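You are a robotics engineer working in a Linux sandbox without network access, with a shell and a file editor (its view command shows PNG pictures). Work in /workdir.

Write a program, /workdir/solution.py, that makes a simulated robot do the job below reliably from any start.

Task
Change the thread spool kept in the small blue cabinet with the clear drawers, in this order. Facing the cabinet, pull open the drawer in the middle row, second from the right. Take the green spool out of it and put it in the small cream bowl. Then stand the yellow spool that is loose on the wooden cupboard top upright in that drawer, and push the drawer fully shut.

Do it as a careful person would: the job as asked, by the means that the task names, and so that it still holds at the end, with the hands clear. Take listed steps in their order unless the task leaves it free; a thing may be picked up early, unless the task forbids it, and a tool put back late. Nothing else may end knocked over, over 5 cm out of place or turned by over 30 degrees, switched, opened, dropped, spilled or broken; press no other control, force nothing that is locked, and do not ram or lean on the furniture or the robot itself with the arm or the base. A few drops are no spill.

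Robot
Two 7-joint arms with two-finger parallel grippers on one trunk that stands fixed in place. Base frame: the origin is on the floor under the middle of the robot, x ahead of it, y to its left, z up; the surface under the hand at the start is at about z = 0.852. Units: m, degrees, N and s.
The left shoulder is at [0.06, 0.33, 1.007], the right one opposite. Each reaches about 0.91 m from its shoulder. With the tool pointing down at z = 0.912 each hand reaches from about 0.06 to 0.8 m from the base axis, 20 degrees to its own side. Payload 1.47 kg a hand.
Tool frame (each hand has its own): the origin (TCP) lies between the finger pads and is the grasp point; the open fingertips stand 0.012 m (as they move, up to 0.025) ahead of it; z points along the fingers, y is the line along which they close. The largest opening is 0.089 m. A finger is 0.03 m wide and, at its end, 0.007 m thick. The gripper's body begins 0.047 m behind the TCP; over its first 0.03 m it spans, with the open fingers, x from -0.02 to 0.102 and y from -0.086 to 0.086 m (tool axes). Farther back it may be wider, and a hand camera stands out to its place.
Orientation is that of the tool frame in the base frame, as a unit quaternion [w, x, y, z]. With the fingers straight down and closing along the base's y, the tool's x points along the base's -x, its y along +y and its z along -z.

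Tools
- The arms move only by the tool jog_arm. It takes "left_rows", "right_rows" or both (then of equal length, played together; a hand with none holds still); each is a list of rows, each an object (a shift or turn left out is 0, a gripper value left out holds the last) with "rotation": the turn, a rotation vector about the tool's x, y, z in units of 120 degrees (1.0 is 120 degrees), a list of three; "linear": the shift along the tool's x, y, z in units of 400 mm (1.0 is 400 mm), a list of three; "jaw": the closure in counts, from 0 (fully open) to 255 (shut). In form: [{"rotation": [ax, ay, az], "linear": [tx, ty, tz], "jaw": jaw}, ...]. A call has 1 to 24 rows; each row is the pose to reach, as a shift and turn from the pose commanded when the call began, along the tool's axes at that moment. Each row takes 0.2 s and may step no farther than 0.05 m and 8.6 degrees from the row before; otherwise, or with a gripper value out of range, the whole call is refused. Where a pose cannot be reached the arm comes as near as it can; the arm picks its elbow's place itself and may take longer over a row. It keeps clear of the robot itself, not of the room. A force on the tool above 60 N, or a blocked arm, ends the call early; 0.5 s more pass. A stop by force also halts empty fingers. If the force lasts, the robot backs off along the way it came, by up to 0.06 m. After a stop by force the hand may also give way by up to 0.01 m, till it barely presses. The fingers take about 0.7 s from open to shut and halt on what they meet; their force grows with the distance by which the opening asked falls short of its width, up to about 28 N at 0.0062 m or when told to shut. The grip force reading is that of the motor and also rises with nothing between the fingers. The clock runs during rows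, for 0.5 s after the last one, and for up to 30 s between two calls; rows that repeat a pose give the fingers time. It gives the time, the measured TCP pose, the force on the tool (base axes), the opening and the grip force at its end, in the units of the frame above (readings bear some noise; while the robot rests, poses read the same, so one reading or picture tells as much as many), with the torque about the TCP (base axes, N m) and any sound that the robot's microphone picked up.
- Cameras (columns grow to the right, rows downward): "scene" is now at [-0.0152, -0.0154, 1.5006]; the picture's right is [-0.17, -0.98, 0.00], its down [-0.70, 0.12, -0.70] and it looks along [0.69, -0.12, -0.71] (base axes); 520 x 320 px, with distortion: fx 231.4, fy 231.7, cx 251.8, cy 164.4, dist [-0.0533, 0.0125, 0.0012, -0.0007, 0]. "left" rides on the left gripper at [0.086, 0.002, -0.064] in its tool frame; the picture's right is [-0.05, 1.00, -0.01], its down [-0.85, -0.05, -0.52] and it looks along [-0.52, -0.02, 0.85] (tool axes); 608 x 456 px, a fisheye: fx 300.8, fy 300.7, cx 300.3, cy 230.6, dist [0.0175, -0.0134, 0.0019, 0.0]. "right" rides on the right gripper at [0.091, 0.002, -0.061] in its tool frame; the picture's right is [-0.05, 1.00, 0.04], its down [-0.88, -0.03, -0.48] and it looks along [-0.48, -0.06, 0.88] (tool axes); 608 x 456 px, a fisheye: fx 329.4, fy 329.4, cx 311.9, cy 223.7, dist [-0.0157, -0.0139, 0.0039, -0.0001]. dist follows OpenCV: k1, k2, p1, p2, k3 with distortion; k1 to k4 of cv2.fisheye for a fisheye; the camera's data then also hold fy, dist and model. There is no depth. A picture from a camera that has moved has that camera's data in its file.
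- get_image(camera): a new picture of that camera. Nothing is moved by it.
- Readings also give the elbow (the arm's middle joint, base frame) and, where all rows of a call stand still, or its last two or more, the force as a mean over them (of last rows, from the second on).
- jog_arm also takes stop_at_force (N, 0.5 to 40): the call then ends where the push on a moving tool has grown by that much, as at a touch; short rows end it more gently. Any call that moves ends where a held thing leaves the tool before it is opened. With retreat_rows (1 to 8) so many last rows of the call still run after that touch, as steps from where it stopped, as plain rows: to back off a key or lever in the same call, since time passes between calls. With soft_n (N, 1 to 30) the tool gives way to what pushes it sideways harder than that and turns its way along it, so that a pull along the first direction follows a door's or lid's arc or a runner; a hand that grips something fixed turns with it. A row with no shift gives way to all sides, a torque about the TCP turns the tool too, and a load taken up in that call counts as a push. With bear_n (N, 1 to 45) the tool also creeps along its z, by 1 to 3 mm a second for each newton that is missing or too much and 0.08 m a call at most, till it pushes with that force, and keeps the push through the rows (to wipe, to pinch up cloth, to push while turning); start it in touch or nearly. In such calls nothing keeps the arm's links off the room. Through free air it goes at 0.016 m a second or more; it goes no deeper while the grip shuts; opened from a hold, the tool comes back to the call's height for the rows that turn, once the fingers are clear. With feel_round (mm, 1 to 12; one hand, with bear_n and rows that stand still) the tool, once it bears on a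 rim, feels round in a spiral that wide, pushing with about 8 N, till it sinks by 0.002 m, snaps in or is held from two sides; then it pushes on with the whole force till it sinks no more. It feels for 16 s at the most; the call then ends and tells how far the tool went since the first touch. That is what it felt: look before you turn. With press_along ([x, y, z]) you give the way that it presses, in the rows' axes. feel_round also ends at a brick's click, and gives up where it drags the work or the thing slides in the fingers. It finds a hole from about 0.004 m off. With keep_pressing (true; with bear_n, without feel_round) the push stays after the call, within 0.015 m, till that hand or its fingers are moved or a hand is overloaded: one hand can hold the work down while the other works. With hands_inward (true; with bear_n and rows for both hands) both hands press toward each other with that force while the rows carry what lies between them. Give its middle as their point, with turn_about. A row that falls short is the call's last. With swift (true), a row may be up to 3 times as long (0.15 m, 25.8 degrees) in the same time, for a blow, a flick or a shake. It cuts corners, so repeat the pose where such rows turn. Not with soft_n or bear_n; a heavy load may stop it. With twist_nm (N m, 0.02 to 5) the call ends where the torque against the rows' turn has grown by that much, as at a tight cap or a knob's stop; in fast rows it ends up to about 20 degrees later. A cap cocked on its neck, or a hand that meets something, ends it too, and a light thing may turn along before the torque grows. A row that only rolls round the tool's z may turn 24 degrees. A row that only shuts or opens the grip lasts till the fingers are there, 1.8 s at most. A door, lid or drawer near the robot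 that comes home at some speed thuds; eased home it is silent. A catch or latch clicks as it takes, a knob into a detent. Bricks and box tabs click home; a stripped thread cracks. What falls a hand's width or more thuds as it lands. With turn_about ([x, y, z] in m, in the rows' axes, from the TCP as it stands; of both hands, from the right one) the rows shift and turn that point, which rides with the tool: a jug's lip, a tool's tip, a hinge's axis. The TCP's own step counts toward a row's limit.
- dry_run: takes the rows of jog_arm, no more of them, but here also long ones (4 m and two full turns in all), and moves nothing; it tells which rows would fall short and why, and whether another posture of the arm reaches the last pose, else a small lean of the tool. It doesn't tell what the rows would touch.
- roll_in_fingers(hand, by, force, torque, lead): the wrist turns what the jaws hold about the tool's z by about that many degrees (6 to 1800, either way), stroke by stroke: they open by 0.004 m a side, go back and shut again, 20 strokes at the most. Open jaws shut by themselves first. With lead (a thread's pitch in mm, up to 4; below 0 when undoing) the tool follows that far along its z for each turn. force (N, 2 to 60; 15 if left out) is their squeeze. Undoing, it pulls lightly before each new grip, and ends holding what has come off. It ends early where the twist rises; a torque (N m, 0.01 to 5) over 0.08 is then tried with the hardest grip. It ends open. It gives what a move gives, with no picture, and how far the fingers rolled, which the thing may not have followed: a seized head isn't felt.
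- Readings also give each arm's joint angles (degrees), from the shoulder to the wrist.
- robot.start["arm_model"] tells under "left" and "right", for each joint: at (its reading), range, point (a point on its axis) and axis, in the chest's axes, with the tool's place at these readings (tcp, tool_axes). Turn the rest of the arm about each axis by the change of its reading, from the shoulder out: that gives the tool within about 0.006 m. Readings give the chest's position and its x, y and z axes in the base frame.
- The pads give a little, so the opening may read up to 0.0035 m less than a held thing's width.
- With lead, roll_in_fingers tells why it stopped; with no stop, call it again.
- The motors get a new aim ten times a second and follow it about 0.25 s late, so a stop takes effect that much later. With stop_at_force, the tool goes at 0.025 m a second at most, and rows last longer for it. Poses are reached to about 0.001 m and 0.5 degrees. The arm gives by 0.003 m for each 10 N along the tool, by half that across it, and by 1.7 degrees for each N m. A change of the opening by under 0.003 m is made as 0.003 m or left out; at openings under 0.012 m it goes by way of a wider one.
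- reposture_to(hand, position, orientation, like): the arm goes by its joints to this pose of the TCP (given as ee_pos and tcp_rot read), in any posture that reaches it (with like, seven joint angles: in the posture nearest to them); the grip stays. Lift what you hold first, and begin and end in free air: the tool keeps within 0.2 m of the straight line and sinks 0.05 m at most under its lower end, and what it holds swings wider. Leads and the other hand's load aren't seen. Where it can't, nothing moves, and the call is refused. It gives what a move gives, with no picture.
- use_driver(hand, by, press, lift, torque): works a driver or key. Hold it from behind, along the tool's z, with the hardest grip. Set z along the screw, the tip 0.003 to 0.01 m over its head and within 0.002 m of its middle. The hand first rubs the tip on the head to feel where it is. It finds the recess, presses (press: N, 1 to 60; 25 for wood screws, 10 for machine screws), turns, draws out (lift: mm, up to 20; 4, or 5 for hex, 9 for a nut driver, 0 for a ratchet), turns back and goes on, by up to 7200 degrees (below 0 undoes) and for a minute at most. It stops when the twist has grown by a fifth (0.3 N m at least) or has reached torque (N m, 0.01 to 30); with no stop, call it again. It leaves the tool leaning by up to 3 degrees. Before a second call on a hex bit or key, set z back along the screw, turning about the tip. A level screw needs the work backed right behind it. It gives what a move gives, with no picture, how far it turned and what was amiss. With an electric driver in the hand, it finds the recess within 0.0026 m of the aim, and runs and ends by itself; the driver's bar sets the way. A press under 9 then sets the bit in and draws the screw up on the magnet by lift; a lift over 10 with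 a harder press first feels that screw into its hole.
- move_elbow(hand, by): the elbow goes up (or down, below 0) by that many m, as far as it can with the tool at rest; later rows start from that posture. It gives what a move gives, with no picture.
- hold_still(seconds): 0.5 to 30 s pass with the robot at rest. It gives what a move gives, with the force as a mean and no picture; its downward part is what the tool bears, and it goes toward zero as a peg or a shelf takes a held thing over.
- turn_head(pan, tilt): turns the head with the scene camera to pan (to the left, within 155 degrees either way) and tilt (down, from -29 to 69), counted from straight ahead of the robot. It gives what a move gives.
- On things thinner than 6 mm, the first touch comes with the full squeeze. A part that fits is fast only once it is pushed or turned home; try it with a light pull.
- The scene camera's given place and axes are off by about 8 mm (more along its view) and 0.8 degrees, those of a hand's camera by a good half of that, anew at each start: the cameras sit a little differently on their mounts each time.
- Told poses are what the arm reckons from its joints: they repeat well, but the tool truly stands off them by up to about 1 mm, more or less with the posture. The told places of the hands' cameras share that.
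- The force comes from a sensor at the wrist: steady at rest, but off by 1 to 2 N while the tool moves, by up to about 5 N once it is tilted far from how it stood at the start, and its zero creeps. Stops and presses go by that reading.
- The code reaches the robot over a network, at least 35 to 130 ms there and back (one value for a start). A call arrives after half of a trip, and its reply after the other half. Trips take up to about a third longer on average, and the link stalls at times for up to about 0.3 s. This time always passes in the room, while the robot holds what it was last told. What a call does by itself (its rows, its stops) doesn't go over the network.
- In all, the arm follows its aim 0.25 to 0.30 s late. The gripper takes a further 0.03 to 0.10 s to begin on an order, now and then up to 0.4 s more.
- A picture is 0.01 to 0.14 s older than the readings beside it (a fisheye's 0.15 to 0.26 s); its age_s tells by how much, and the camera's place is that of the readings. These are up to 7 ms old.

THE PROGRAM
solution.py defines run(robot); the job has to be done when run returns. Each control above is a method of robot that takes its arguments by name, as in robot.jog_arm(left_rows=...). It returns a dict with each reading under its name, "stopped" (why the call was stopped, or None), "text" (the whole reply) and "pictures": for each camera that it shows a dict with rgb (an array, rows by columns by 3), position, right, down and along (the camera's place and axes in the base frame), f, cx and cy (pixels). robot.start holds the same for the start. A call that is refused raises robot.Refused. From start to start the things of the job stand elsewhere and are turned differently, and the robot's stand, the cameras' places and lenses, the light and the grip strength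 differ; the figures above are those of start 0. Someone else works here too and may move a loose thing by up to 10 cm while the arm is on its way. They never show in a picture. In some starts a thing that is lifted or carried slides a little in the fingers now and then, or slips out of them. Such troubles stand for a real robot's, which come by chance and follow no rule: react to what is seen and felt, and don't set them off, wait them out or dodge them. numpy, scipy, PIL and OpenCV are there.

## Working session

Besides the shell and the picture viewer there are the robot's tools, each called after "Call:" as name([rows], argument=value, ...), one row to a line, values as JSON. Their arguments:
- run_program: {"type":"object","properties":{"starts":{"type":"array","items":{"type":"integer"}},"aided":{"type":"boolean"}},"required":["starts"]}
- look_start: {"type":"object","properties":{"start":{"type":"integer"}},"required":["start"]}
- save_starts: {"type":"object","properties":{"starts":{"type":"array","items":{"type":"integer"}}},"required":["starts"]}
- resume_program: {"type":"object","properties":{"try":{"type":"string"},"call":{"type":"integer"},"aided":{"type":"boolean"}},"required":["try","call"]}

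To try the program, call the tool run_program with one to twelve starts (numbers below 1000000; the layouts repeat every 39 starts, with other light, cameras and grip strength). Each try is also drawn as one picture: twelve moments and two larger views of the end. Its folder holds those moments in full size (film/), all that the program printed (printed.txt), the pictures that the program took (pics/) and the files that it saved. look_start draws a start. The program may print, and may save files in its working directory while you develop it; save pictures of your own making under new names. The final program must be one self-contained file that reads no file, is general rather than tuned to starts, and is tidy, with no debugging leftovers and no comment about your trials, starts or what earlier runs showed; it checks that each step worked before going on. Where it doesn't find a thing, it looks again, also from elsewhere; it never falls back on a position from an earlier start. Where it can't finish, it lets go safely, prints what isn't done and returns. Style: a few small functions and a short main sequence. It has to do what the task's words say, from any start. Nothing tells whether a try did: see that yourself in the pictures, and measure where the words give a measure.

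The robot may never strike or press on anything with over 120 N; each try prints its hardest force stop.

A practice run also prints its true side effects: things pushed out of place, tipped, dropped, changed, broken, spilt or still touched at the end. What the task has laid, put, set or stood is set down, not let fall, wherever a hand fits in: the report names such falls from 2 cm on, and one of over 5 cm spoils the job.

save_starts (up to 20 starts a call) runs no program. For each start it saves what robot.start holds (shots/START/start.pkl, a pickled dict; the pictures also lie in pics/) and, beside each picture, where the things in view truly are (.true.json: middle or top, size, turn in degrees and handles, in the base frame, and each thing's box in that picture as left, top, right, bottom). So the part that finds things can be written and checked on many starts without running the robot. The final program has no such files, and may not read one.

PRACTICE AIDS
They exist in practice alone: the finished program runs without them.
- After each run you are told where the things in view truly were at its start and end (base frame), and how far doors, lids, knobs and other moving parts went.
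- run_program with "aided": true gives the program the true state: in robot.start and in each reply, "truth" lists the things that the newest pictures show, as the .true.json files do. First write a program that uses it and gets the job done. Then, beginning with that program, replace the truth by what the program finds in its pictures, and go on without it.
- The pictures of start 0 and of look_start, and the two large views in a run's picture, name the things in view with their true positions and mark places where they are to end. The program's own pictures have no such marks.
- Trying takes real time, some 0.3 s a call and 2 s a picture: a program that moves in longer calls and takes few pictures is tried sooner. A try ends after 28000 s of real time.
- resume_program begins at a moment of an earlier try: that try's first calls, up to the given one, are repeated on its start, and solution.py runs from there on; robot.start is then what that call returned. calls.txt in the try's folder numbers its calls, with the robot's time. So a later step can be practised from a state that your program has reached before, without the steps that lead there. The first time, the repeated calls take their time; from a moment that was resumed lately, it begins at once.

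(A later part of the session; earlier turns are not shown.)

```bash
cd /workdir && wc -l dev/p*.py dev/hook.py && cat dev/p1.py
```

```text
  325 dev/p1.py
  139 dev/p2.py
  217 dev/p3.py
  293 dev/p4.py
  218 dev/p5.py
   32 dev/plan.py
   58 dev/hook.py
 1282 total
"""Change the thread spool in the small blue cabinet.

Everything is planned in the work frame. Its origin is on the cupboard top under the middle of
the wanted drawer's shut front; x points out of the cabinet, y to the right as one faces it.
"""
import itertools
from contextlib import contextmanager
from dataclasses import dataclass, field, replace

import cv2
import numpy as np
from numpy.linalg import inv, norm
from scipy.ndimage import map_coordinates
from scipy.spatial.distance import cdist
from scipy.spatial.transform import Rotation

# The cabinet's proportions, in m at scale 1. Its place and scale are measured.
COLUMN, ROW = 0.1079, 0.0714
LEFT_END, RIGHT_END, BACK, ROOF = -0.277, 0.169, -0.175, 0.221
TRAVEL, INNER_LENGTH, INNER_HALF, WALL = 0.132, 0.153, 0.0463, 0.004
FLOOR, RIM = 0.0837, 0.139
TAB_HEIGHT, TAB_HALF, TAB_DEPTH = 0.1153, 0.0315, 0.018

CABINET = (BACK, LEFT_END, 0), (0, RIGHT_END, ROOF)
TOP = (BACK, -0.3, -0.001), (0.275, 0.645, 0)  # the cupboard's top
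BACK_WALL, LEFT_WALL = -0.208, -0.468
SPOOL_SIZE, BOWL_SIZE = (0.015, 0.046), (0.063, 0.048)  # usual radius and height; both are measured
THREAD_SHARE, THREAD_INSET = 0.86, 0.007  # the thread's share of the radius; its gap to either end
BOWL_FLOOR = 0.17  # the bowl's inner floor as a share of its height

FULL_OPENING = 0.0889
REST = np.array([0.0, -45, 0, 110, 0, 95, -160])  # joint angles: drawn in, high, looking ahead
LEAST_GAP, AMPLE_GAP = 0.002, 0.012
SAFE_HEIGHT = 0.2  # of the tool between places: a held spool clears the open drawer
LOOKOUTS = (0.06, 0, 0.1), (0.15, 0.25, 0), (0.15, -0.18, 0), (-0.08, 0.3, 0), (0.12, 0.5, 0)
AJAR = 0.025  # the drawer is pushed in this far while it is in the way
UP = np.array([0.0, 0.0, 1.0])


class Setback(Exception):
    """An attempt at a step did not work."""


@dataclass
class Cylinder:
    pose: np.ndarray  # of its middle, with z along its axis
    radius: float
    height: float

    @property
    def place(self):
        return self.pose[:3, 3]

    @property
    def axis(self):
        return self.pose[:3, 2]

    @property
    def standing(self):
        return abs(self.axis[2]) > 0.9

    @property
    def flipped(self):
        return replace(self, pose=self.pose @ pose(angles=(0, 180, 0)))

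    def span(self, tool):
        """Its width between the fingers of a tool in this pose."""
        return self.height if abs(self.axis @ tool[:3, 1]) > 0.7 else 2 * self.radius

    @property
    def core(self):
        """The middles of balls that fill it, in its own axes."""
        return grid([0], [0], np.linspace(-1, 1, 3) * (self.height / 2 - 0.65 * self.radius))


@dataclass
class World:
    frame: np.ndarray = field(default_factory=lambda: np.eye(4))  # work frame in the base frame
    scale: float = 1.0
    drawn: float = 0.0  # how far the drawer stands out
    jostled: bool = False  # whether the drawer may have been shifted since it was slid
    things: dict = field(default_factory=dict)  # cylinders named "bowl", "green" and "yellow"
    others: list = field(default_factory=list)  # cylinders round all else to keep clear of
    misses: list = field(default_factory=list)  # tool poses at which something went wrong


@dataclass
class Way:
    arm: "Arm"
    opening: float
    poses: np.ndarray  # of the tool, joined by straight lines: high up, close by, at the work
    joints: np.ndarray  # at the first pose
    gap: float  # to the nearest thing on the way
    mark: float  # the higher the better; -inf if blocked or out of reach
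    hold: np.ndarray = None  # the tool's pose in the axes of the spool that it takes


# ---------------------------------------------------------------- geometry

def unit(v):
    return v / (norm(v, axis=-1, keepdims=True) + 1e-12)


def stack(*columns):
    return np.stack(np.broadcast_arrays(*columns), -1).astype(float)


def grid(*axes):
    return stack(*np.meshgrid(*axes, indexing="ij")).reshape(-1, len(axes))


def pose(place=(0, 0, 0), angles=(0, 0, 0)):
    """4 x 4 transforms from places and from turns about z, y and x in degrees."""
    place, angles = np.broadcast_arrays(place, angles)
    result = np.tile(np.eye(4), place.shape[:-1] + (1, 1))
    result[..., :3, :3] = Rotation.from_euler("ZYX", np.radians(angles)).as_matrix()
    result[..., :3, 3] = place
    return result


def moved(transform, points):
    return points @ transform[..., :3, :3].swapaxes(-1, -2) + transform[..., None, :3, 3]


def straddle(edges, width, count):
    """Pairs of points on either side of edges that are given as (from, to, across)."""
    return np.concatenate([np.linspace(a, b, count)[:, None] + np.outer([-width, width], across)
                           for a, b, across in edges]).reshape(-1, 3)


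def climb(score, seeds, spread, keep=1, rounds=10):
    """Maximises a score of many guesses at once from the best seeds; gives (guess, score)."""
    rng, seeds, found = np.random.default_rng(0), np.atleast_2d(seeds), []
    marks = np.concatenate([score(part) for part in np.array_split(seeds, 1 + len(seeds) // 2000)])
    for guess in seeds[np.argsort(-marks)[:keep]]:
        shape = np.eye(len(guess))
        for _ in range(rounds):
            steps = rng.multivariate_normal(np.zeros(len(guess)), shape, 128)
            best = steps[np.argsort(-score(guess + steps * spread))[:16]]
            guess = guess + best.mean(0) * spread
            shape = 0.3 * shape + 0.7 * best.T @ best / len(best)
        found.append((guess, score(guess[None])[0]))
    return max(found, key=lambda each: each[1])


def fingertip(opening):
    """How far the fingertips stand ahead of the TCP; the fingers swing on links."""
    return np.sqrt(0.055 ** 2 - (opening / 2 - 0.009) ** 2) - 0.030


# ---------------------------------------------------------------- seeing

class View:
    """A picture that can be read at points of the work frame."""

    def __init__(self, picture, world, arm=None):
        self.picture, self.world, self.arm = picture, world, arm
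        self.told = np.eye(4)
        self.told[:3] = stack(*(picture[key] for key in ("right", "down", "along", "position")))
        self.rgb = cv2.GaussianBlur(np.float32(picture["rgb"]), (0, 0), 0.7)
        self.tints = cv2.split(-np.diff(np.log(self.rgb + 10)))  # red over green, green over blue
        self.hidden = np.zeros(self.rgb.shape[:2], np.uint8)
        if arm:
            self.tool, self.opening = world.frame @ arm.tool, arm.opening
            self.hide_fingers()

    @property
    def eye(self):
        """The camera's pose in the work frame, corrected for how it sits on its mount."""
        fix = self.tool @ self.arm.mount @ inv(self.tool) if self.arm else np.eye(4)
        return inv(self.world.frame) @ fix @ self.told

    def pixels(self, points):
        lens, k = self.picture, self.picture["dist"]
        x, y, z = np.moveaxis(moved(inv(self.eye), points), -1, 0)
        off = np.hypot(x, y) + 1e-9
        if lens["model"] == "fisheye":
            radius, terms = np.arctan2(off, z), [*k[::-1], 1]
        else:
            radius, terms = off / np.maximum(z, 1e-3), [k[4], k[1], k[0], 1]
        gain = radius * np.polyval(terms, np.minimum(radius ** 2, 3)) / off
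        return lens["f"] * x * gain + lens["cx"], lens["fy"] * y * gain + lens["cy"]

    def hide_fingers(self):
        """Marks the pixels that the camera's own fingers cover."""
        y, z = self.opening / 2 - 0.002, fingertip(self.opening)
        finger = np.vstack([grid([-0.017, 0.017], [y, y + 0.013], [z + 0.002]),
                            grid([-0.017, 0.017], [y, y + 0.02], [z - 0.04]),
                            grid([-0.017, 0.017], [y - 0.01, y + 0.05], [z - 0.08])])
        for side in (1, -1):
            corners = moved(inv(self.world.frame) @ self.tool, finger * [1, side, 1])
            hull = cv2.convexHull(np.int32(stack(*self.pixels(corners))))
            cv2.fillConvexPoly(self.hidden, hull, 1)

    def reader(self, image, blur=0.0):
        """A function from points to the image's values there, NaN where they are not seen."""
        image = np.float32(image)
        image = np.where(self.hidden, np.nan, cv2.GaussianBlur(image, (0, 0), blur) if blur else image)
        return lambda points: map_coordinates(image, self.pixels(points)[::-1], order=1, cval=np.nan)

    def colour(self, name, blur=0.0):
        """A reader for how strongly a colour shows."""
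        warm, light = self.tints[0] - self.arm.cast[0], self.tints[1] - self.arm.cast[1]
        lit = self.rgb[..., 1] > 20
        strength = {"yellow": np.tanh(np.maximum(np.minimum(light - 1.6 * warm - 0.08, 5 * warm), 0) / 0.3),
                    "green": np.tanh(np.maximum(np.minimum(-warm, light), 0) / 0.07) * lit,
                    "wood": np.minimum(warm + light - 0.28, 0.55 - warm),
                    "pale": np.clip((0.33 - abs(warm + light)) / 0.1, -1, 1),
                    "cream": np.log(self.rgb[..., 2] + 10) - abs(warm + light - 0.1)}[name]
        return self.reader(strength, blur)

    def crossings(self, points, low, high):
        """Where sight lines through points enter and leave a box at scale 1; NaN if they miss it."""
        eye = self.eye[:3, 3]
        shares = (np.array([[low], [high]]) * self.world.scale - eye) / (points - eye)
        enter, leave = shares.min(0).max(1), shares.max(0).min(1)
        return eye + np.where(enter < leave, [enter, leave], np.nan)[..., None] * (points - eye)

    def meets(self, points, box):
        return np.isfinite(self.crossings(points, *box)[0, :, 0])


def contrast(values, soft=1.0):
    """The mean step down from the first to the second of each pair of values."""
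    return np.nan_to_num(np.arcsinh((values[..., ::2] - values[..., 1::2]) / soft)).mean(-1)


def finger_outline(opening, width):
    y, z = opening / 2, fingertip(opening)
    one = straddle([((0.015, y + 0.007, z - 0.002), (0.015, y + 0.007, z - 0.012), (0, -1, 0)),
                    ((0.0145, y + 0.003, z), (0.0145, y + 0.006, z), (-0.7, 0, -0.7)),
                    ((-0.011, y, z - 0.001), (0.011, y, z - 0.001), (0, 1, -0.5)),
                    ((-0.014, y, z - 0.004), (-0.014, y, z - 0.03), (0, 1, 0))], width, 8)
    return np.vstack([one, one * [1, -1, 1]])


def calibrate(arm, views):
    """Finds how a hand's camera is shifted on its mount from where it sees the black fingers."""
    for view in views:
        view.hidden[:] = 0
    for width, spread in ((0.005, 0.007), (0.002, 0.003), (0.0006, 0.001)):
        parts = [(view.reader(view.rgb.max(2), 800 * width), inv(view.world.frame) @ view.tool,
                  finger_outline(view.opening, width)) for view in views]

        def score(shifts):
            return sum(contrast(read(moved(tool, outline - shifts[:, None])), 10)
                       for read, tool, outline in parts)

        arm.mount = pose(climb(score, np.zeros(3), spread)[0]) @ arm.mount
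    for view in views:
        view.hide_fingers()


def drawer_outlines(width):
    """Pairs (blue frame, clear front) round the drawers, less the two an open drawer blurs."""
    y, low, high = 0.0492, 0.0785, 0.1385
    one = straddle([((0, -0.04, low), (0, 0.04, low), UP),
                    ((0, -0.04, high), (0, 0.04, high), -UP),
                    ((0, -y, 0.09), (0, -y, 0.13), (0, 1, 0)),
                    ((0, y, 0.09), (0, y, 0.13), (0, -1, 0))], width, 4)
    return np.vstack([one + (-WALL, column * COLUMN, row * ROW)
                      for column in (-2, -1, 0, 1) for row in (-1, 0, 1) if column or row == 1])


def cabinet_sketch():
    """A few pairs (blue, not blue) that tell the cabinet from afar."""
    pairs = []
    for y in np.arange(-2, 2) * COLUMN:
        pairs += [(-0.03, y, ROOF), (0, y, 0.175), (BACK + 0.03, y, ROOF), (BACK, y, ROOF + 0.04),
                  (0, y, 0.005), (0.04, y, 0)]
        for z in 0.039 + np.arange(3) * ROW:
            pairs += [(0, y - COLUMN / 2, z - ROW / 2), (0, y, z), (0, y + COLUMN / 2, z), (0, y, z)]
    for y, out in ((LEFT_END, -0.04), (RIGHT_END, 0.04)):
        for x, z in ((-0.13, ROOF), (-0.05, ROOF), (0, 0.146), (0, 0.075)):
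            pairs += [(x, y - out / (2 if x else 8), z), (x if x else 0.02, y + out, z + 0.02)]
    return np.array(pairs)


def placed(guesses, points):
    """The cabinet's points for guesses of (x, y, z, turn, scale)."""
    frames = pose(guesses[:, :3], stack(guesses[:, 3], 0, 0))
    return moved(frames, points * guesses[:, 4, None, None])


def spot_cabinet(world, views):
    """Sets the work frame roughly, by a search of all the space before the robot."""
    world.frame = np.eye(4)
    masks = [sum(view.tints) < np.median(sum(view.tints)) - 0.38 for view in views]
    space = grid(np.arange(0.2, 1.3, 0.025), np.arange(-1, 1, 0.025), np.arange(0.8, 1.15, 0.025))
    votes = sum(np.nan_to_num(view.reader(mask, 10)(space)) ** 0.5 for view, mask in zip(views, masks))
    rng, weight = np.random.default_rng(0), np.float64(votes) ** 8 + 1e-12
    middles = space[rng.choice(len(space), 40000, p=weight / weight.sum())]
    facing = np.degrees(np.arctan2(middles[:, 1], middles[:, 0])) + 180
    guess = stack(*middles.T, facing + rng.uniform(-35, 35, 40000), rng.uniform(0.82, 1.1, 40000))
    guess[:, :3] = placed(guess, np.array([[0.05, 0.054, -0.18]]))[:, 0]
    for blur, spread, keep in ((4, 0.015, 12), (1.5, 0.006, 1)):
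        readers = [view.reader(mask, blur * (2 if view.arm else 1)) for view, mask in zip(views, masks)]

        def score(guesses, sketch=cabinet_sketch()):
            points = placed(guesses, sketch)
            return sum(contrast(read(points), 0.2) for read in readers)

        guess, fit = climb(score, guess, spread * np.array([1, 1, 1, 300, 2]), keep)
    world.frame, world.scale = pose(guess[:3], (guess[3], 0, 0)), guess[4]
    return fit


def fit_cabinet(world, views):
    """Refines the work frame, the scale and one hand camera's tilt; tells how well they fit."""
    tools = [inv(world.frame) @ view.tool for view in views]
    guess = np.array([0, 0, 0, 0, world.scale, 0, 0, 0])
    for width, blur, tilt in ((0.004, 2.0, 0.0), (0.002, 0.8, 0.2), (0.0012, 0.0, 0.1)):
        readers, outlines = [view.reader(-view.rgb[..., 0], blur) for view in views], drawer_outlines(width)

        def score(guesses):
            points, untilt = placed(guesses, outlines), inv(pose(angles=guesses[:, 5:]))
            return np.mean([contrast(read(moved(tool @ untilt @ inv(tool), points)), 15)
                            for read, tool in zip(readers, tools)], 0) - 0.01 * (guesses[:, 5:] ** 2).sum(1)

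        guess, fit = climb(score, guess, [width] * 3 + [150 * width, 2 * width] + [tilt] * 3, rounds=16)
    world.frame, world.scale = world.frame @ pose(guess[:3], (guess[3], 0, 0)), guess[4]
    arm, fronts = views[0].arm, drawer_outlines(0.012)[1::2] * world.scale
    arm.mount = pose(angles=guess[5:]) @ arm.mount
    arm.cast = np.nanmedian([[view.reader(tint)(fronts) for tint in view.tints] for view in views], (0, 2))
    return fit
```

```bash
cd /workdir && cat dev/p2.py
```

```text
def see_drawer(world, views):
    """How far the drawer stands out, from how much of the blue frame and of the wood it pales."""
    bars = np.outer([-1, 1], COLUMN / 2 + np.array([-0.002, 0, 0.002])).ravel()
    points = world.scale * np.vstack([grid([-WALL], bars, np.arange(0.004, RIM, 0.002)),
                                      grid([-WALL], np.arange(-0.15, 0.15, 0.003), [0.005, 0.072, 0.075]),
                                      grid(np.arange(0.01, 0.15, 0.004), np.arange(-0.15, 0.15, 0.03), [0])])
    guesses, marks = np.arange(0, TRAVEL * world.scale, 0.001), 0
    for view in views:
        passes = view.crossings(points, (-1, -INNER_HALF - WALL, FLOOR - WALL), (1, INNER_HALF + WALL, RIM))
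        marks += (guesses[:, None] > passes[..., 0].min(0)) @ np.nan_to_num(view.colour("pale")(points))
    return guesses[marks.argmax()]


def free_top(world, margin, step=0.01):
    """Points on the cupboard top at least this far from the cabinet and from the edges."""
    (back, left, _), (front, right, _) = np.array(TOP) * world.scale + [[margin], [-margin]]
    points = grid(np.arange(back, front, step), np.arange(left, right, step), [0])
    return points[(points[:, 0] > margin) | (points[:, 1] > RIGHT_END * world.scale + margin)]


def in_drawer(world, place):
    return place[2] > (FLOOR - WALL) * world.scale


def over_bowl(world, points, share=0.8):
    bowl = world.things["bowl"]
    return norm((points - bowl.place)[..., :2], axis=-1) < share * bowl.radius


def see_bowl(world, views):
    """The bowl, from its pale rim; None if it isn't seen."""
    turns = np.linspace(0, 2 * np.pi, 40, endpoint=False)
    circle = np.repeat(stack(np.cos(turns), np.sin(turns), 0), 2, 0)
    guess = stack(*free_top(world, 0.04).T[:2], *np.array(BOWL_SIZE) * world.scale)
    for width, blur, keep in ((0.01, 2, 3), (0.004, 1, 1), (0.002, 0, 1)):
        readers = [view.colour("cream", blur) for view in views]

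        def marks(guesses):
            x, y, radius, height = guesses.T
            radii = radius[:, None] + np.tile([-width, width], len(turns))
            points = stack(x, y, height)[:, None] + circle * radii[..., None]
            odd = 8 * ((guesses[:, 2:] / BOWL_SIZE / world.scale - 1) ** 2).sum(1)
            return np.array([contrast(read(points), 0.13) for read in readers]) - odd

        guess, _ = climb(lambda guesses: marks(guesses).mean(0), guess, width / 2, keep)
    x, y, radius, height = guess
    return Cylinder(pose((x, y, height / 2)), radius, height) if marks(guess[None]).max() > 1.1 else None


def thread_outline(poses, radius, height, eye, width):
    """Pairs (thread, not thread) round what an eye sees of the thread on each of these spools."""
    middle, axis = poses[:, :3, 3], poses[:, :3, 2]
    sight, width = unit(eye - middle), np.maximum(width, 0.006 * norm(eye - middle, axis=1))
    steep = (axis * sight).sum(1)
    axis = axis * np.where(steep < 0, -1, 1)[:, None]
    side = unit(np.cross(axis, sight))
    turns, half = np.radians(np.linspace(-50, 50, 5)), height / 2 - THREAD_INSET
    reach = width / np.sqrt(1.05 - steep ** 2)
    points = [stack(0, sign * (THREAD_SHARE * radius + out * width), level * half)
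              for sign in (-1, 1) for level in np.linspace(-0.8, 0.2, 5) for out in (-1, 1)]
    points += [stack(wide * radius * np.cos(turn), wide * radius * np.sin(turn), end * (half + out * reach))
               for end, wide in ((1, 1), (-1, THREAD_SHARE)) for turn in turns for out in (-1, 1)]
    return middle[:, None] + np.stack(points, 1) @ np.stack([np.cross(side, axis), side, axis], 1)


def fit_spool(views, colour, seeds):
    """The best spool from seeds of (x, y, lowest z, turn, tilt, radius, height), and its mark."""
    def spools(guesses):
        x, y, low, turn, tilt, radius, height = guesses.T
        z = low + radius * abs(np.sin(np.radians(tilt))) + height / 2 * abs(np.cos(np.radians(tilt)))
        return pose(stack(x, y, z), stack(turn, tilt, 0)), radius, height

    guess, usual, freedom = seeds, seeds[0, 5:], np.array([0.7, 0.7, 0, 3000, 0, 0.2, 0.6])
    for width, blur, keep in ((0.006, 1.5, 2), (0.003, 0.5, 1), (0.0013, 0, 1)):
        readers = [(view.colour(colour, blur), view.eye[:3, 3]) for view in views]

        def marks(guesses):
            odd = ((guesses[:, 5:] / usual - 1) ** 2).sum(1)
            return np.array([contrast(read(thread_outline(*spools(guesses), eye, width)))
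                             for read, eye in readers]) - 4 * odd

        guess, _ = climb(lambda guesses: marks(guesses).mean(0), guess, width * freedom, keep)
    return Cylinder(*(part[0] for part in spools(guess[None]))), marks(guess[None]).sum()


def see_spool(world, views, colour):
    """The spool, standing or lying on the top, in the bowl or in the drawer; None if it isn't seen."""
    top, fits, size = free_top(world, 0, 0.008), [], np.array(SPOOL_SIZE) * world.scale
    top[over_bowl(world, top), 2] = BOWL_FLOOR * world.things["bowl"].height
    drawer = grid(np.arange(-0.005, world.drawn, 0.005), np.arange(-7, 8) * 0.005, [FLOOR * world.scale])
    for spots in (top, drawer):
        votes = sum(np.nan_to_num(view.colour(colour, 3)(spots + 0.017 * UP)) for view in views)
        spots = spots[np.argsort(-votes)[:150]]
        fits += [fit_spool(views, colour, stack(*spots.T, *angles, *size))
                 for angles in ((0, 0), (0, 90), (60, 90), (120, 90))]
    inside = in_drawer(world, world.things[colour].place) if colour in world.things else colour == "green"
    likely = [mark + 0.05 * spool.standing + 0.12 * (in_drawer(world, spool.place) == inside)
              for spool, mark in fits]
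    spool, mark = fits[np.argmax(likely)]
    return spool if mark > 0.3 else None


def see_hole(view, spool):
    """Whether a hole shows in the end of a spool that its axis points to."""
    read, turns = view.reader(np.log(view.rgb[..., 2] + 10)), np.radians(np.arange(0, 360, 45))
    offsets = np.linspace(-0.3, 0.3, 13) * spool.radius
    middles = grid(offsets, offsets, [spool.height / 2])
    rings = middles[:, None] + 0.45 * spool.radius * stack(np.cos(turns), np.sin(turns), 0)
    return np.any(read(moved(spool.pose, rings)).min(1) - read(moved(spool.pose, middles)) > 0.08)


def see_others(world, views):
    """Whatever else stands on the top, as cylinders at the places that hide the wood in all views."""
    readers = [view.colour("wood") for view in views]

    def filled(points):
        return ~np.any([read(points) > 0 for read in readers], 0)

    points, levels = free_top(world, 0.01, 0.005) + 0.045 * UP, np.arange(0.06, 0.24, 0.005)
    points, screen, found = points[~over_bowl(world, points, 1.2) & filled(points)], CABINET, []
    watched = np.isfinite([read(points) for read in readers]) & [view.meets(points, TOP) for view in views]
    while True:
        watched &= [~view.meets(points, screen) for view in views]
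        left = points[watched.any(0)]
        near = cdist(left, left) < 0.04
        if near.sum(1).max(initial=0) < 50:
            return found
        x, y, _ = left[near[near.sum(1).argmax()]].mean(0)
        height = levels[np.cumsum(filled(stack(x, y, levels)) - 0.4).argmax()]
        found.append(Cylinder(pose((x, y, height / 2)), 0.033 * world.scale + 0.04 * height, height))
        screen = np.array([(x - 0.04, y - 0.04, 0), (x + 0.04, y + 0.04, height + 0.005)]) / world.scale


def see(world, views, name):
    if views:
        return see_bowl(world, views) if name == "bowl" else see_spool(world, views, name)
    return None
```

```bash
cd /workdir && cat dev/p3.py
```

```text
# ---------------------------------------------------------------- planning

def solids(world):
    """The room as boxes (low corner, high corner) and rings (x, y, inner, outer, height)."""
    front, side = world.drawn / world.scale, INNER_HALF + WALL
    rear = front - INNER_LENGTH - WALL
    boxes = [((-9, -9, -9), (9, 9, 0)),
             ((-9, -9, 0), (BACK_WALL, 9, 9)),
             ((-9, -9, 0), (9, LEFT_WALL, 9)),
             ((BACK, LEFT_END, 0), (0, -side, ROOF)),
             ((BACK, side, 0), (0, RIGHT_END, ROOF)),
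             ((BACK, -side, 0), (0, side, FLOOR)),
             ((BACK, -side, RIM), (0, side, ROOF)),
             ((rear, -side, FLOOR - WALL), (front, side, FLOOR)),
             ((rear, -side, FLOOR), (front, -INNER_HALF, RIM)),
             ((rear, INNER_HALF, FLOOR), (front, side, RIM)),
             ((BACK, -side, FLOOR), (rear, side, RIM)),
             ((front - WALL, -side, FLOOR), (front, side, RIM))]
    for x, left, right, row in ((front, -TAB_HALF, TAB_HALF, 0),
                                (0, LEFT_END, TAB_HALF - COLUMN, 0), (0, COLUMN - TAB_HALF, RIGHT_END, 0),
                                (0, LEFT_END, RIGHT_END, -1), (0, LEFT_END, RIGHT_END, 1)):
        z = TAB_HEIGHT + row * ROW
        boxes.append(((x, left, z - 0.002), (x + TAB_DEPTH, min(right, COLUMN + TAB_HALF), z + 0.002)))
    rings = [(*other.place[:2], 0, other.radius, other.height) for other in world.others]
    for name, thing in world.things.items():
        if name == "bowl":
            rings += [(*thing.place[:2], inner * thing.radius, thing.radius + 0.003, level * thing.height)
                      for inner, level in ((0, BOWL_FLOOR), (0.5, 0.4), (0.68, 0.65), (0.84, 1.1))]
        else:
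            rings.append((*thing.place[:2], 0, 0.025, thing.place[2] + 0.025))
    return np.array(boxes) * world.scale, rings


def clearance(world, transforms, balls):
    """The least gap between the room and balls (x, y, z, radius) carried by each transform."""
    x, y, z = np.float32(np.moveaxis(moved(transforms, balls[..., :3]), -1, 0)).copy()
    boxes, rings = solids(world)
    least = np.full(x.shape, np.float32(9))

    def beyond(values, low, high):
        return (values - np.clip(values, float(low), float(high))) ** 2

    for low, high in boxes:
        least = np.minimum(least, sum(map(beyond, (x, y, z), low, high)))
    for cx, cy, inner, outer, height in rings:
        off = np.hypot(x - float(cx), y - float(cy))
        least = np.minimum(least, beyond(off, inner, outer) + beyond(z, 0, height))
    return (np.sqrt(least) - balls[..., 3]).min(-1)


def balls_of(*groups):
    return np.vstack([stack(*np.atleast_2d(points).T, radius) for points, radius in groups])


class Arm:
    """One arm: its readings in the work frame, its shape, its kinematics and its plain moves."""

    def __init__(self, robot, name, state, world):
        self.robot, self.name, self.state, self.world = robot, name, state, world
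        self.model = {key: np.array(value) for key, value in robot.start["arm_model"][name].items()}
        self.mount = np.eye(4)  # correction of the camera's told pose, in tool axes
        self.told_eye = inv(self.tool) @ View(robot.start["pictures"][name], world).eye
        self.cast = np.zeros(2)  # the tints that its camera gives to grey
        self.load = None  # the spool in the hand, in tool axes

    @property
    def tool(self):
        result = pose(self.state[self.name + "_ee_pos"])
        result[:3, :3] = Rotation.from_quat(np.roll(self.state[self.name + "_tcp_rot"], -1)).as_matrix()
        return inv(self.world.frame) @ result

    @property
    def joints(self):
        return np.array(self.state[self.name + "_joint angles"])

    @property
    def opening(self):
        return self.state[self.name + "_opening"]

    def hand(self, opening, load=None):
        """Fingers, gripper, camera and a held spool as balls in tool axes."""
        link = np.vstack([np.linspace((0.004, 0.008, -0.045), (0.004, 0.042, -0.068), 5), (0, 0.038, -0.078)])
        finger = balls_of((grid([-0.012, 0.012], [0.0035], np.linspace(-0.036, -0.003, 8)), 0.0035),
                          (grid([-0.006, 0, 0.006], [0.0035], [-0.003]), 0.0035),
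                          (grid([-0.005, 0.005], [0.0075], np.linspace(-0.04, -0.013, 5)), 0.005),
                          (grid([-0.005, 0.005], [0.008], [-0.05, -0.06]), 0.009),
                          (link, 0.007), (link * (-1, 1, 1), 0.007)) + (0, opening / 2, fingertip(opening), 0)
        camera = (self.mount @ self.told_eye @ (0, 0, -0.0125, 1))[:3]
        body = [(grid([-0.011, 0.011], np.linspace(-0.04, 0.04, 7), [-0.056, -0.07]), 0.011),
                (grid([0], [-0.018, 0.018], [-0.1, -0.125]), 0.032),
                (grid([0], [0], [-0.15, -0.18]), 0.042),
                (grid([-0.049], [-0.01, 0.01], np.linspace(-0.111, -0.082, 4)), 0.008),
                (np.linspace(camera, (0.033, 0, -0.115), 7), 0.007), (camera, 0.021)]
        if load:
            body.append((moved(load.pose, load.core), load.radius))
        return np.vstack([finger, finger * (1, -1, 1, 1), balls_of(*body)])

    def forward(self, joints):
        """Tool poses, and a point on and the direction of each joint's axis, for rows of angles."""
        model, points, axes = self.model, [], []
        link = np.tile(inv(self.world.frame) @ pose(self.state["chest position"]), (len(joints), 1, 1))
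        for point, axis, angles in zip(model["point"], unit(model["axis"]), (joints - model["at"]).T):
            points.append(moved(link, point[None])[:, 0])
            axes.append(link[:, :3, :3] @ axis)
            link[:, :3, :3] @= Rotation.from_rotvec(np.outer(np.radians(angles), axis)).as_matrix()
            link[:, :3, 3] = points[-1] - link[:, :3, :3] @ point
        tool = pose(model["tcp"])
        tool[:3, :3] = model["tool_axes"].T
        return link @ tool, np.stack(points, 1), np.stack(axes, 1)

    def solve(self, goals, joints=None):
        """Joint angles for tool poses, with the elbow up, and whether each pose is reached."""
        low, high = (self.model["range"] + (7, -7)).T
        low[3] = 28
        if joints is None:
            wrists = (self.world.frame @ goals @ (0, 0, -0.2, 1))[:, :3] - self.model["point"][0]
            joints = np.tile([0.0, 0, 0, 100, 0, 80, 0], (len(goals), 1))
            joints[:, 0] = np.degrees(np.arctan2(wrists[:, 1], wrists[:, 0])) * self.model["axis"][0, 2]
            tools, _, axes = self.forward(joints)
            now, wanted = tools[:, :3, 1], goals[:, :3, 1]
            joints[:, 6] = np.degrees(np.arctan2((np.cross(now, wanted) * axes[:, 6]).sum(1),
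                                                 (now * wanted).sum(1)))
        joints, busy = np.clip(joints, low, high), np.arange(len(goals))
        for _ in range(30):
            tools, points, axes = self.forward(joints[busy])
            turn = Rotation.from_matrix(goals[busy, :3, :3] @ tools[:, :3, :3].swapaxes(1, 2))
            error = np.hstack([goals[busy, :3, 3] - tools[:, :3, 3], 0.2 * turn.as_rotvec()])
            slopes = np.concatenate([np.cross(axes, tools[:, None, :3, 3] - points), 0.2 * axes], 2)
            ease = np.where((joints[busy] > low) & (joints[busy] < high), (1, 1, 0.1, 1, 1, 1, 1), 0.002)
            eased = slopes * ease[..., None]
            step = eased @ np.linalg.solve(slopes.swapaxes(1, 2) @ eased + 1e-5 * np.eye(6), error[..., None])
            step = np.degrees(step[..., 0])
            step /= np.maximum(1, abs(step).max(1)[:, None] / 15)
            joints[busy] = np.clip(joints[busy] + step, low, high)
            busy = busy[norm(error, axis=1) > 3e-4]
            if not len(busy):
                break
        return joints, ~np.isin(np.arange(len(goals)), busy)

    def limbs(self, joints):
        """The arm from the elbow to the gripper as balls, for rows of angles."""
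        tools, points, axes = self.forward(joints)
        elbow, wrist, along = points[:, 3], points[:, 4], tools[:, :3, 2]
        forearm = axes[:, 4] * ((elbow - wrist) * axes[:, 4]).sum(1)[:, None]
        outward = -axes[:, 5] * self.model["axis"][0, 2]
        parts = [(elbow + side * axes[:, 3], 0.065) for side in (-0.06, 0.06)]
        parts += [(wrist + share * forearm, 0.06) for share in (0, 0.6, 0.8, 1)]
        parts += [(wrist + share * forearm + out * outward, 0.05)
                  for share, out in ((0, 0.085), (0.2, 0.07), (0.4, 0.04))]
        parts += [(points[:, 6] + ahead * along, 0.05) for ahead in (-0.115, -0.06, 0)]
        return np.stack([stack(*middle.T, radius) for middle, radius in parts], 1)

    def move(self, control, **arguments):
        """Calls a control; tells whether it ran to its end, and notices a lost spool."""
        try:
            self.state.update(getattr(self.robot, control)(**arguments))
        except self.robot.Refused as refusal:
            raise Setback(refusal) from refusal
        if self.load and self.state["stopped"]:
            self.state.update(self.robot.hold_still(seconds=0.5), stopped=self.state["stopped"])
        if self.load and self.opening < self.load.radius:
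            self.load = None
        return not self.state["stopped"]

    def grip(self, opening):
        self.move("jog_arm", **{self.name + "_rows": [{"jaw": round(255 * (1 - opening / FULL_OPENING))}]})

    def glide(self, goal, step=0.02, **limits):
        """Moves the tool in a straight line; tells whether it got there without a stop."""
        change, load = inv(self.tool) @ goal, self.load
        shift, turn = change[:3, 3], np.degrees(Rotation.from_matrix(change[:3, :3]).as_rotvec())
        count = min(24, 1 + int(max(norm(shift) / step, norm(turn) / 6)))
        rows = [{"linear": (share * shift / 0.4).tolist(), "rotation": (share * turn / 120).tolist()}
                for share in np.arange(1, count + 1) / count]
        through = self.move("jog_arm", **{self.name + "_rows": rows}, **limits)
        return through if limits or self.load is load else self.glide(goal, step)

    def touch(self, goal, slack, force):
        """Moves to a pose and on by a slack, slowly near it; tells whether it met something just there."""
        close = (goal - self.tool)[:3, 3] @ slack < slack @ slack
        return ((close or self.glide(pose(-slack) @ goal, stop_at_force=force + 3))
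                and not self.glide(pose(slack) @ goal, 0.0015, stop_at_force=force))

    def swing(self, joints, stride=1.0):
        """Moves by the joints, in stages short enough for the robot to accept."""
        count = 1 + int((abs(joints - self.joints) / (45, 60, 60, 70, 60, 60, 120)).max() / stride)
        stages = np.linspace(self.joints, joints, count + 1)[1:]
        for stage, tool in zip(stages, self.world.frame @ self.forward(stages)[0]):
            turn = np.roll(Rotation.from_matrix(tool[:3, :3]).as_quat(), 1)
            try:
                self.move("reposture_to", hand=self.name, position=tool[:3, 3].tolist(),
                          orientation=turn.tolist(), like=stage.tolist())
            except Setback:
                if stride < 0.2:
                    raise
                return self.swing(joints, stride / 2)
            if self.state["stopped"]:
                raise Setback(self.state["stopped"])

    def travel(self, joints):
        """Goes to a posture by the lowest of a few arched ways that keeps clear of the room."""
        ways, gaps, hand = [], [], self.hand(self.opening, self.load)
        for lifts in sorted(itertools.product((0, 5, 12, 25), repeat=2), key=sum):
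            lifted = [end - lift * np.eye(7)[1] for end, lift in zip((self.joints, joints), lifts) if lift]
            ways.append([*lifted, joints])
            passed = np.vstack([np.linspace(a, b, 40) for a, b in zip([self.joints, *lifted], ways[-1])])
            gaps.append(min(clearance(self.world, self.forward(passed)[0], hand).min(),
                            clearance(self.world, np.eye(4), self.limbs(passed)).min(), 0.02))
        for stage in ways[np.argmax(np.array(gaps) > max(gaps) - 0.004)]:
            self.swing(stage)

    def look(self):
        self.move("hold_still", seconds=0.5)
        self.state.update(self.robot.get_image(camera=self.name))
        return View(self.state["pictures"][self.name], self.world, self)
```

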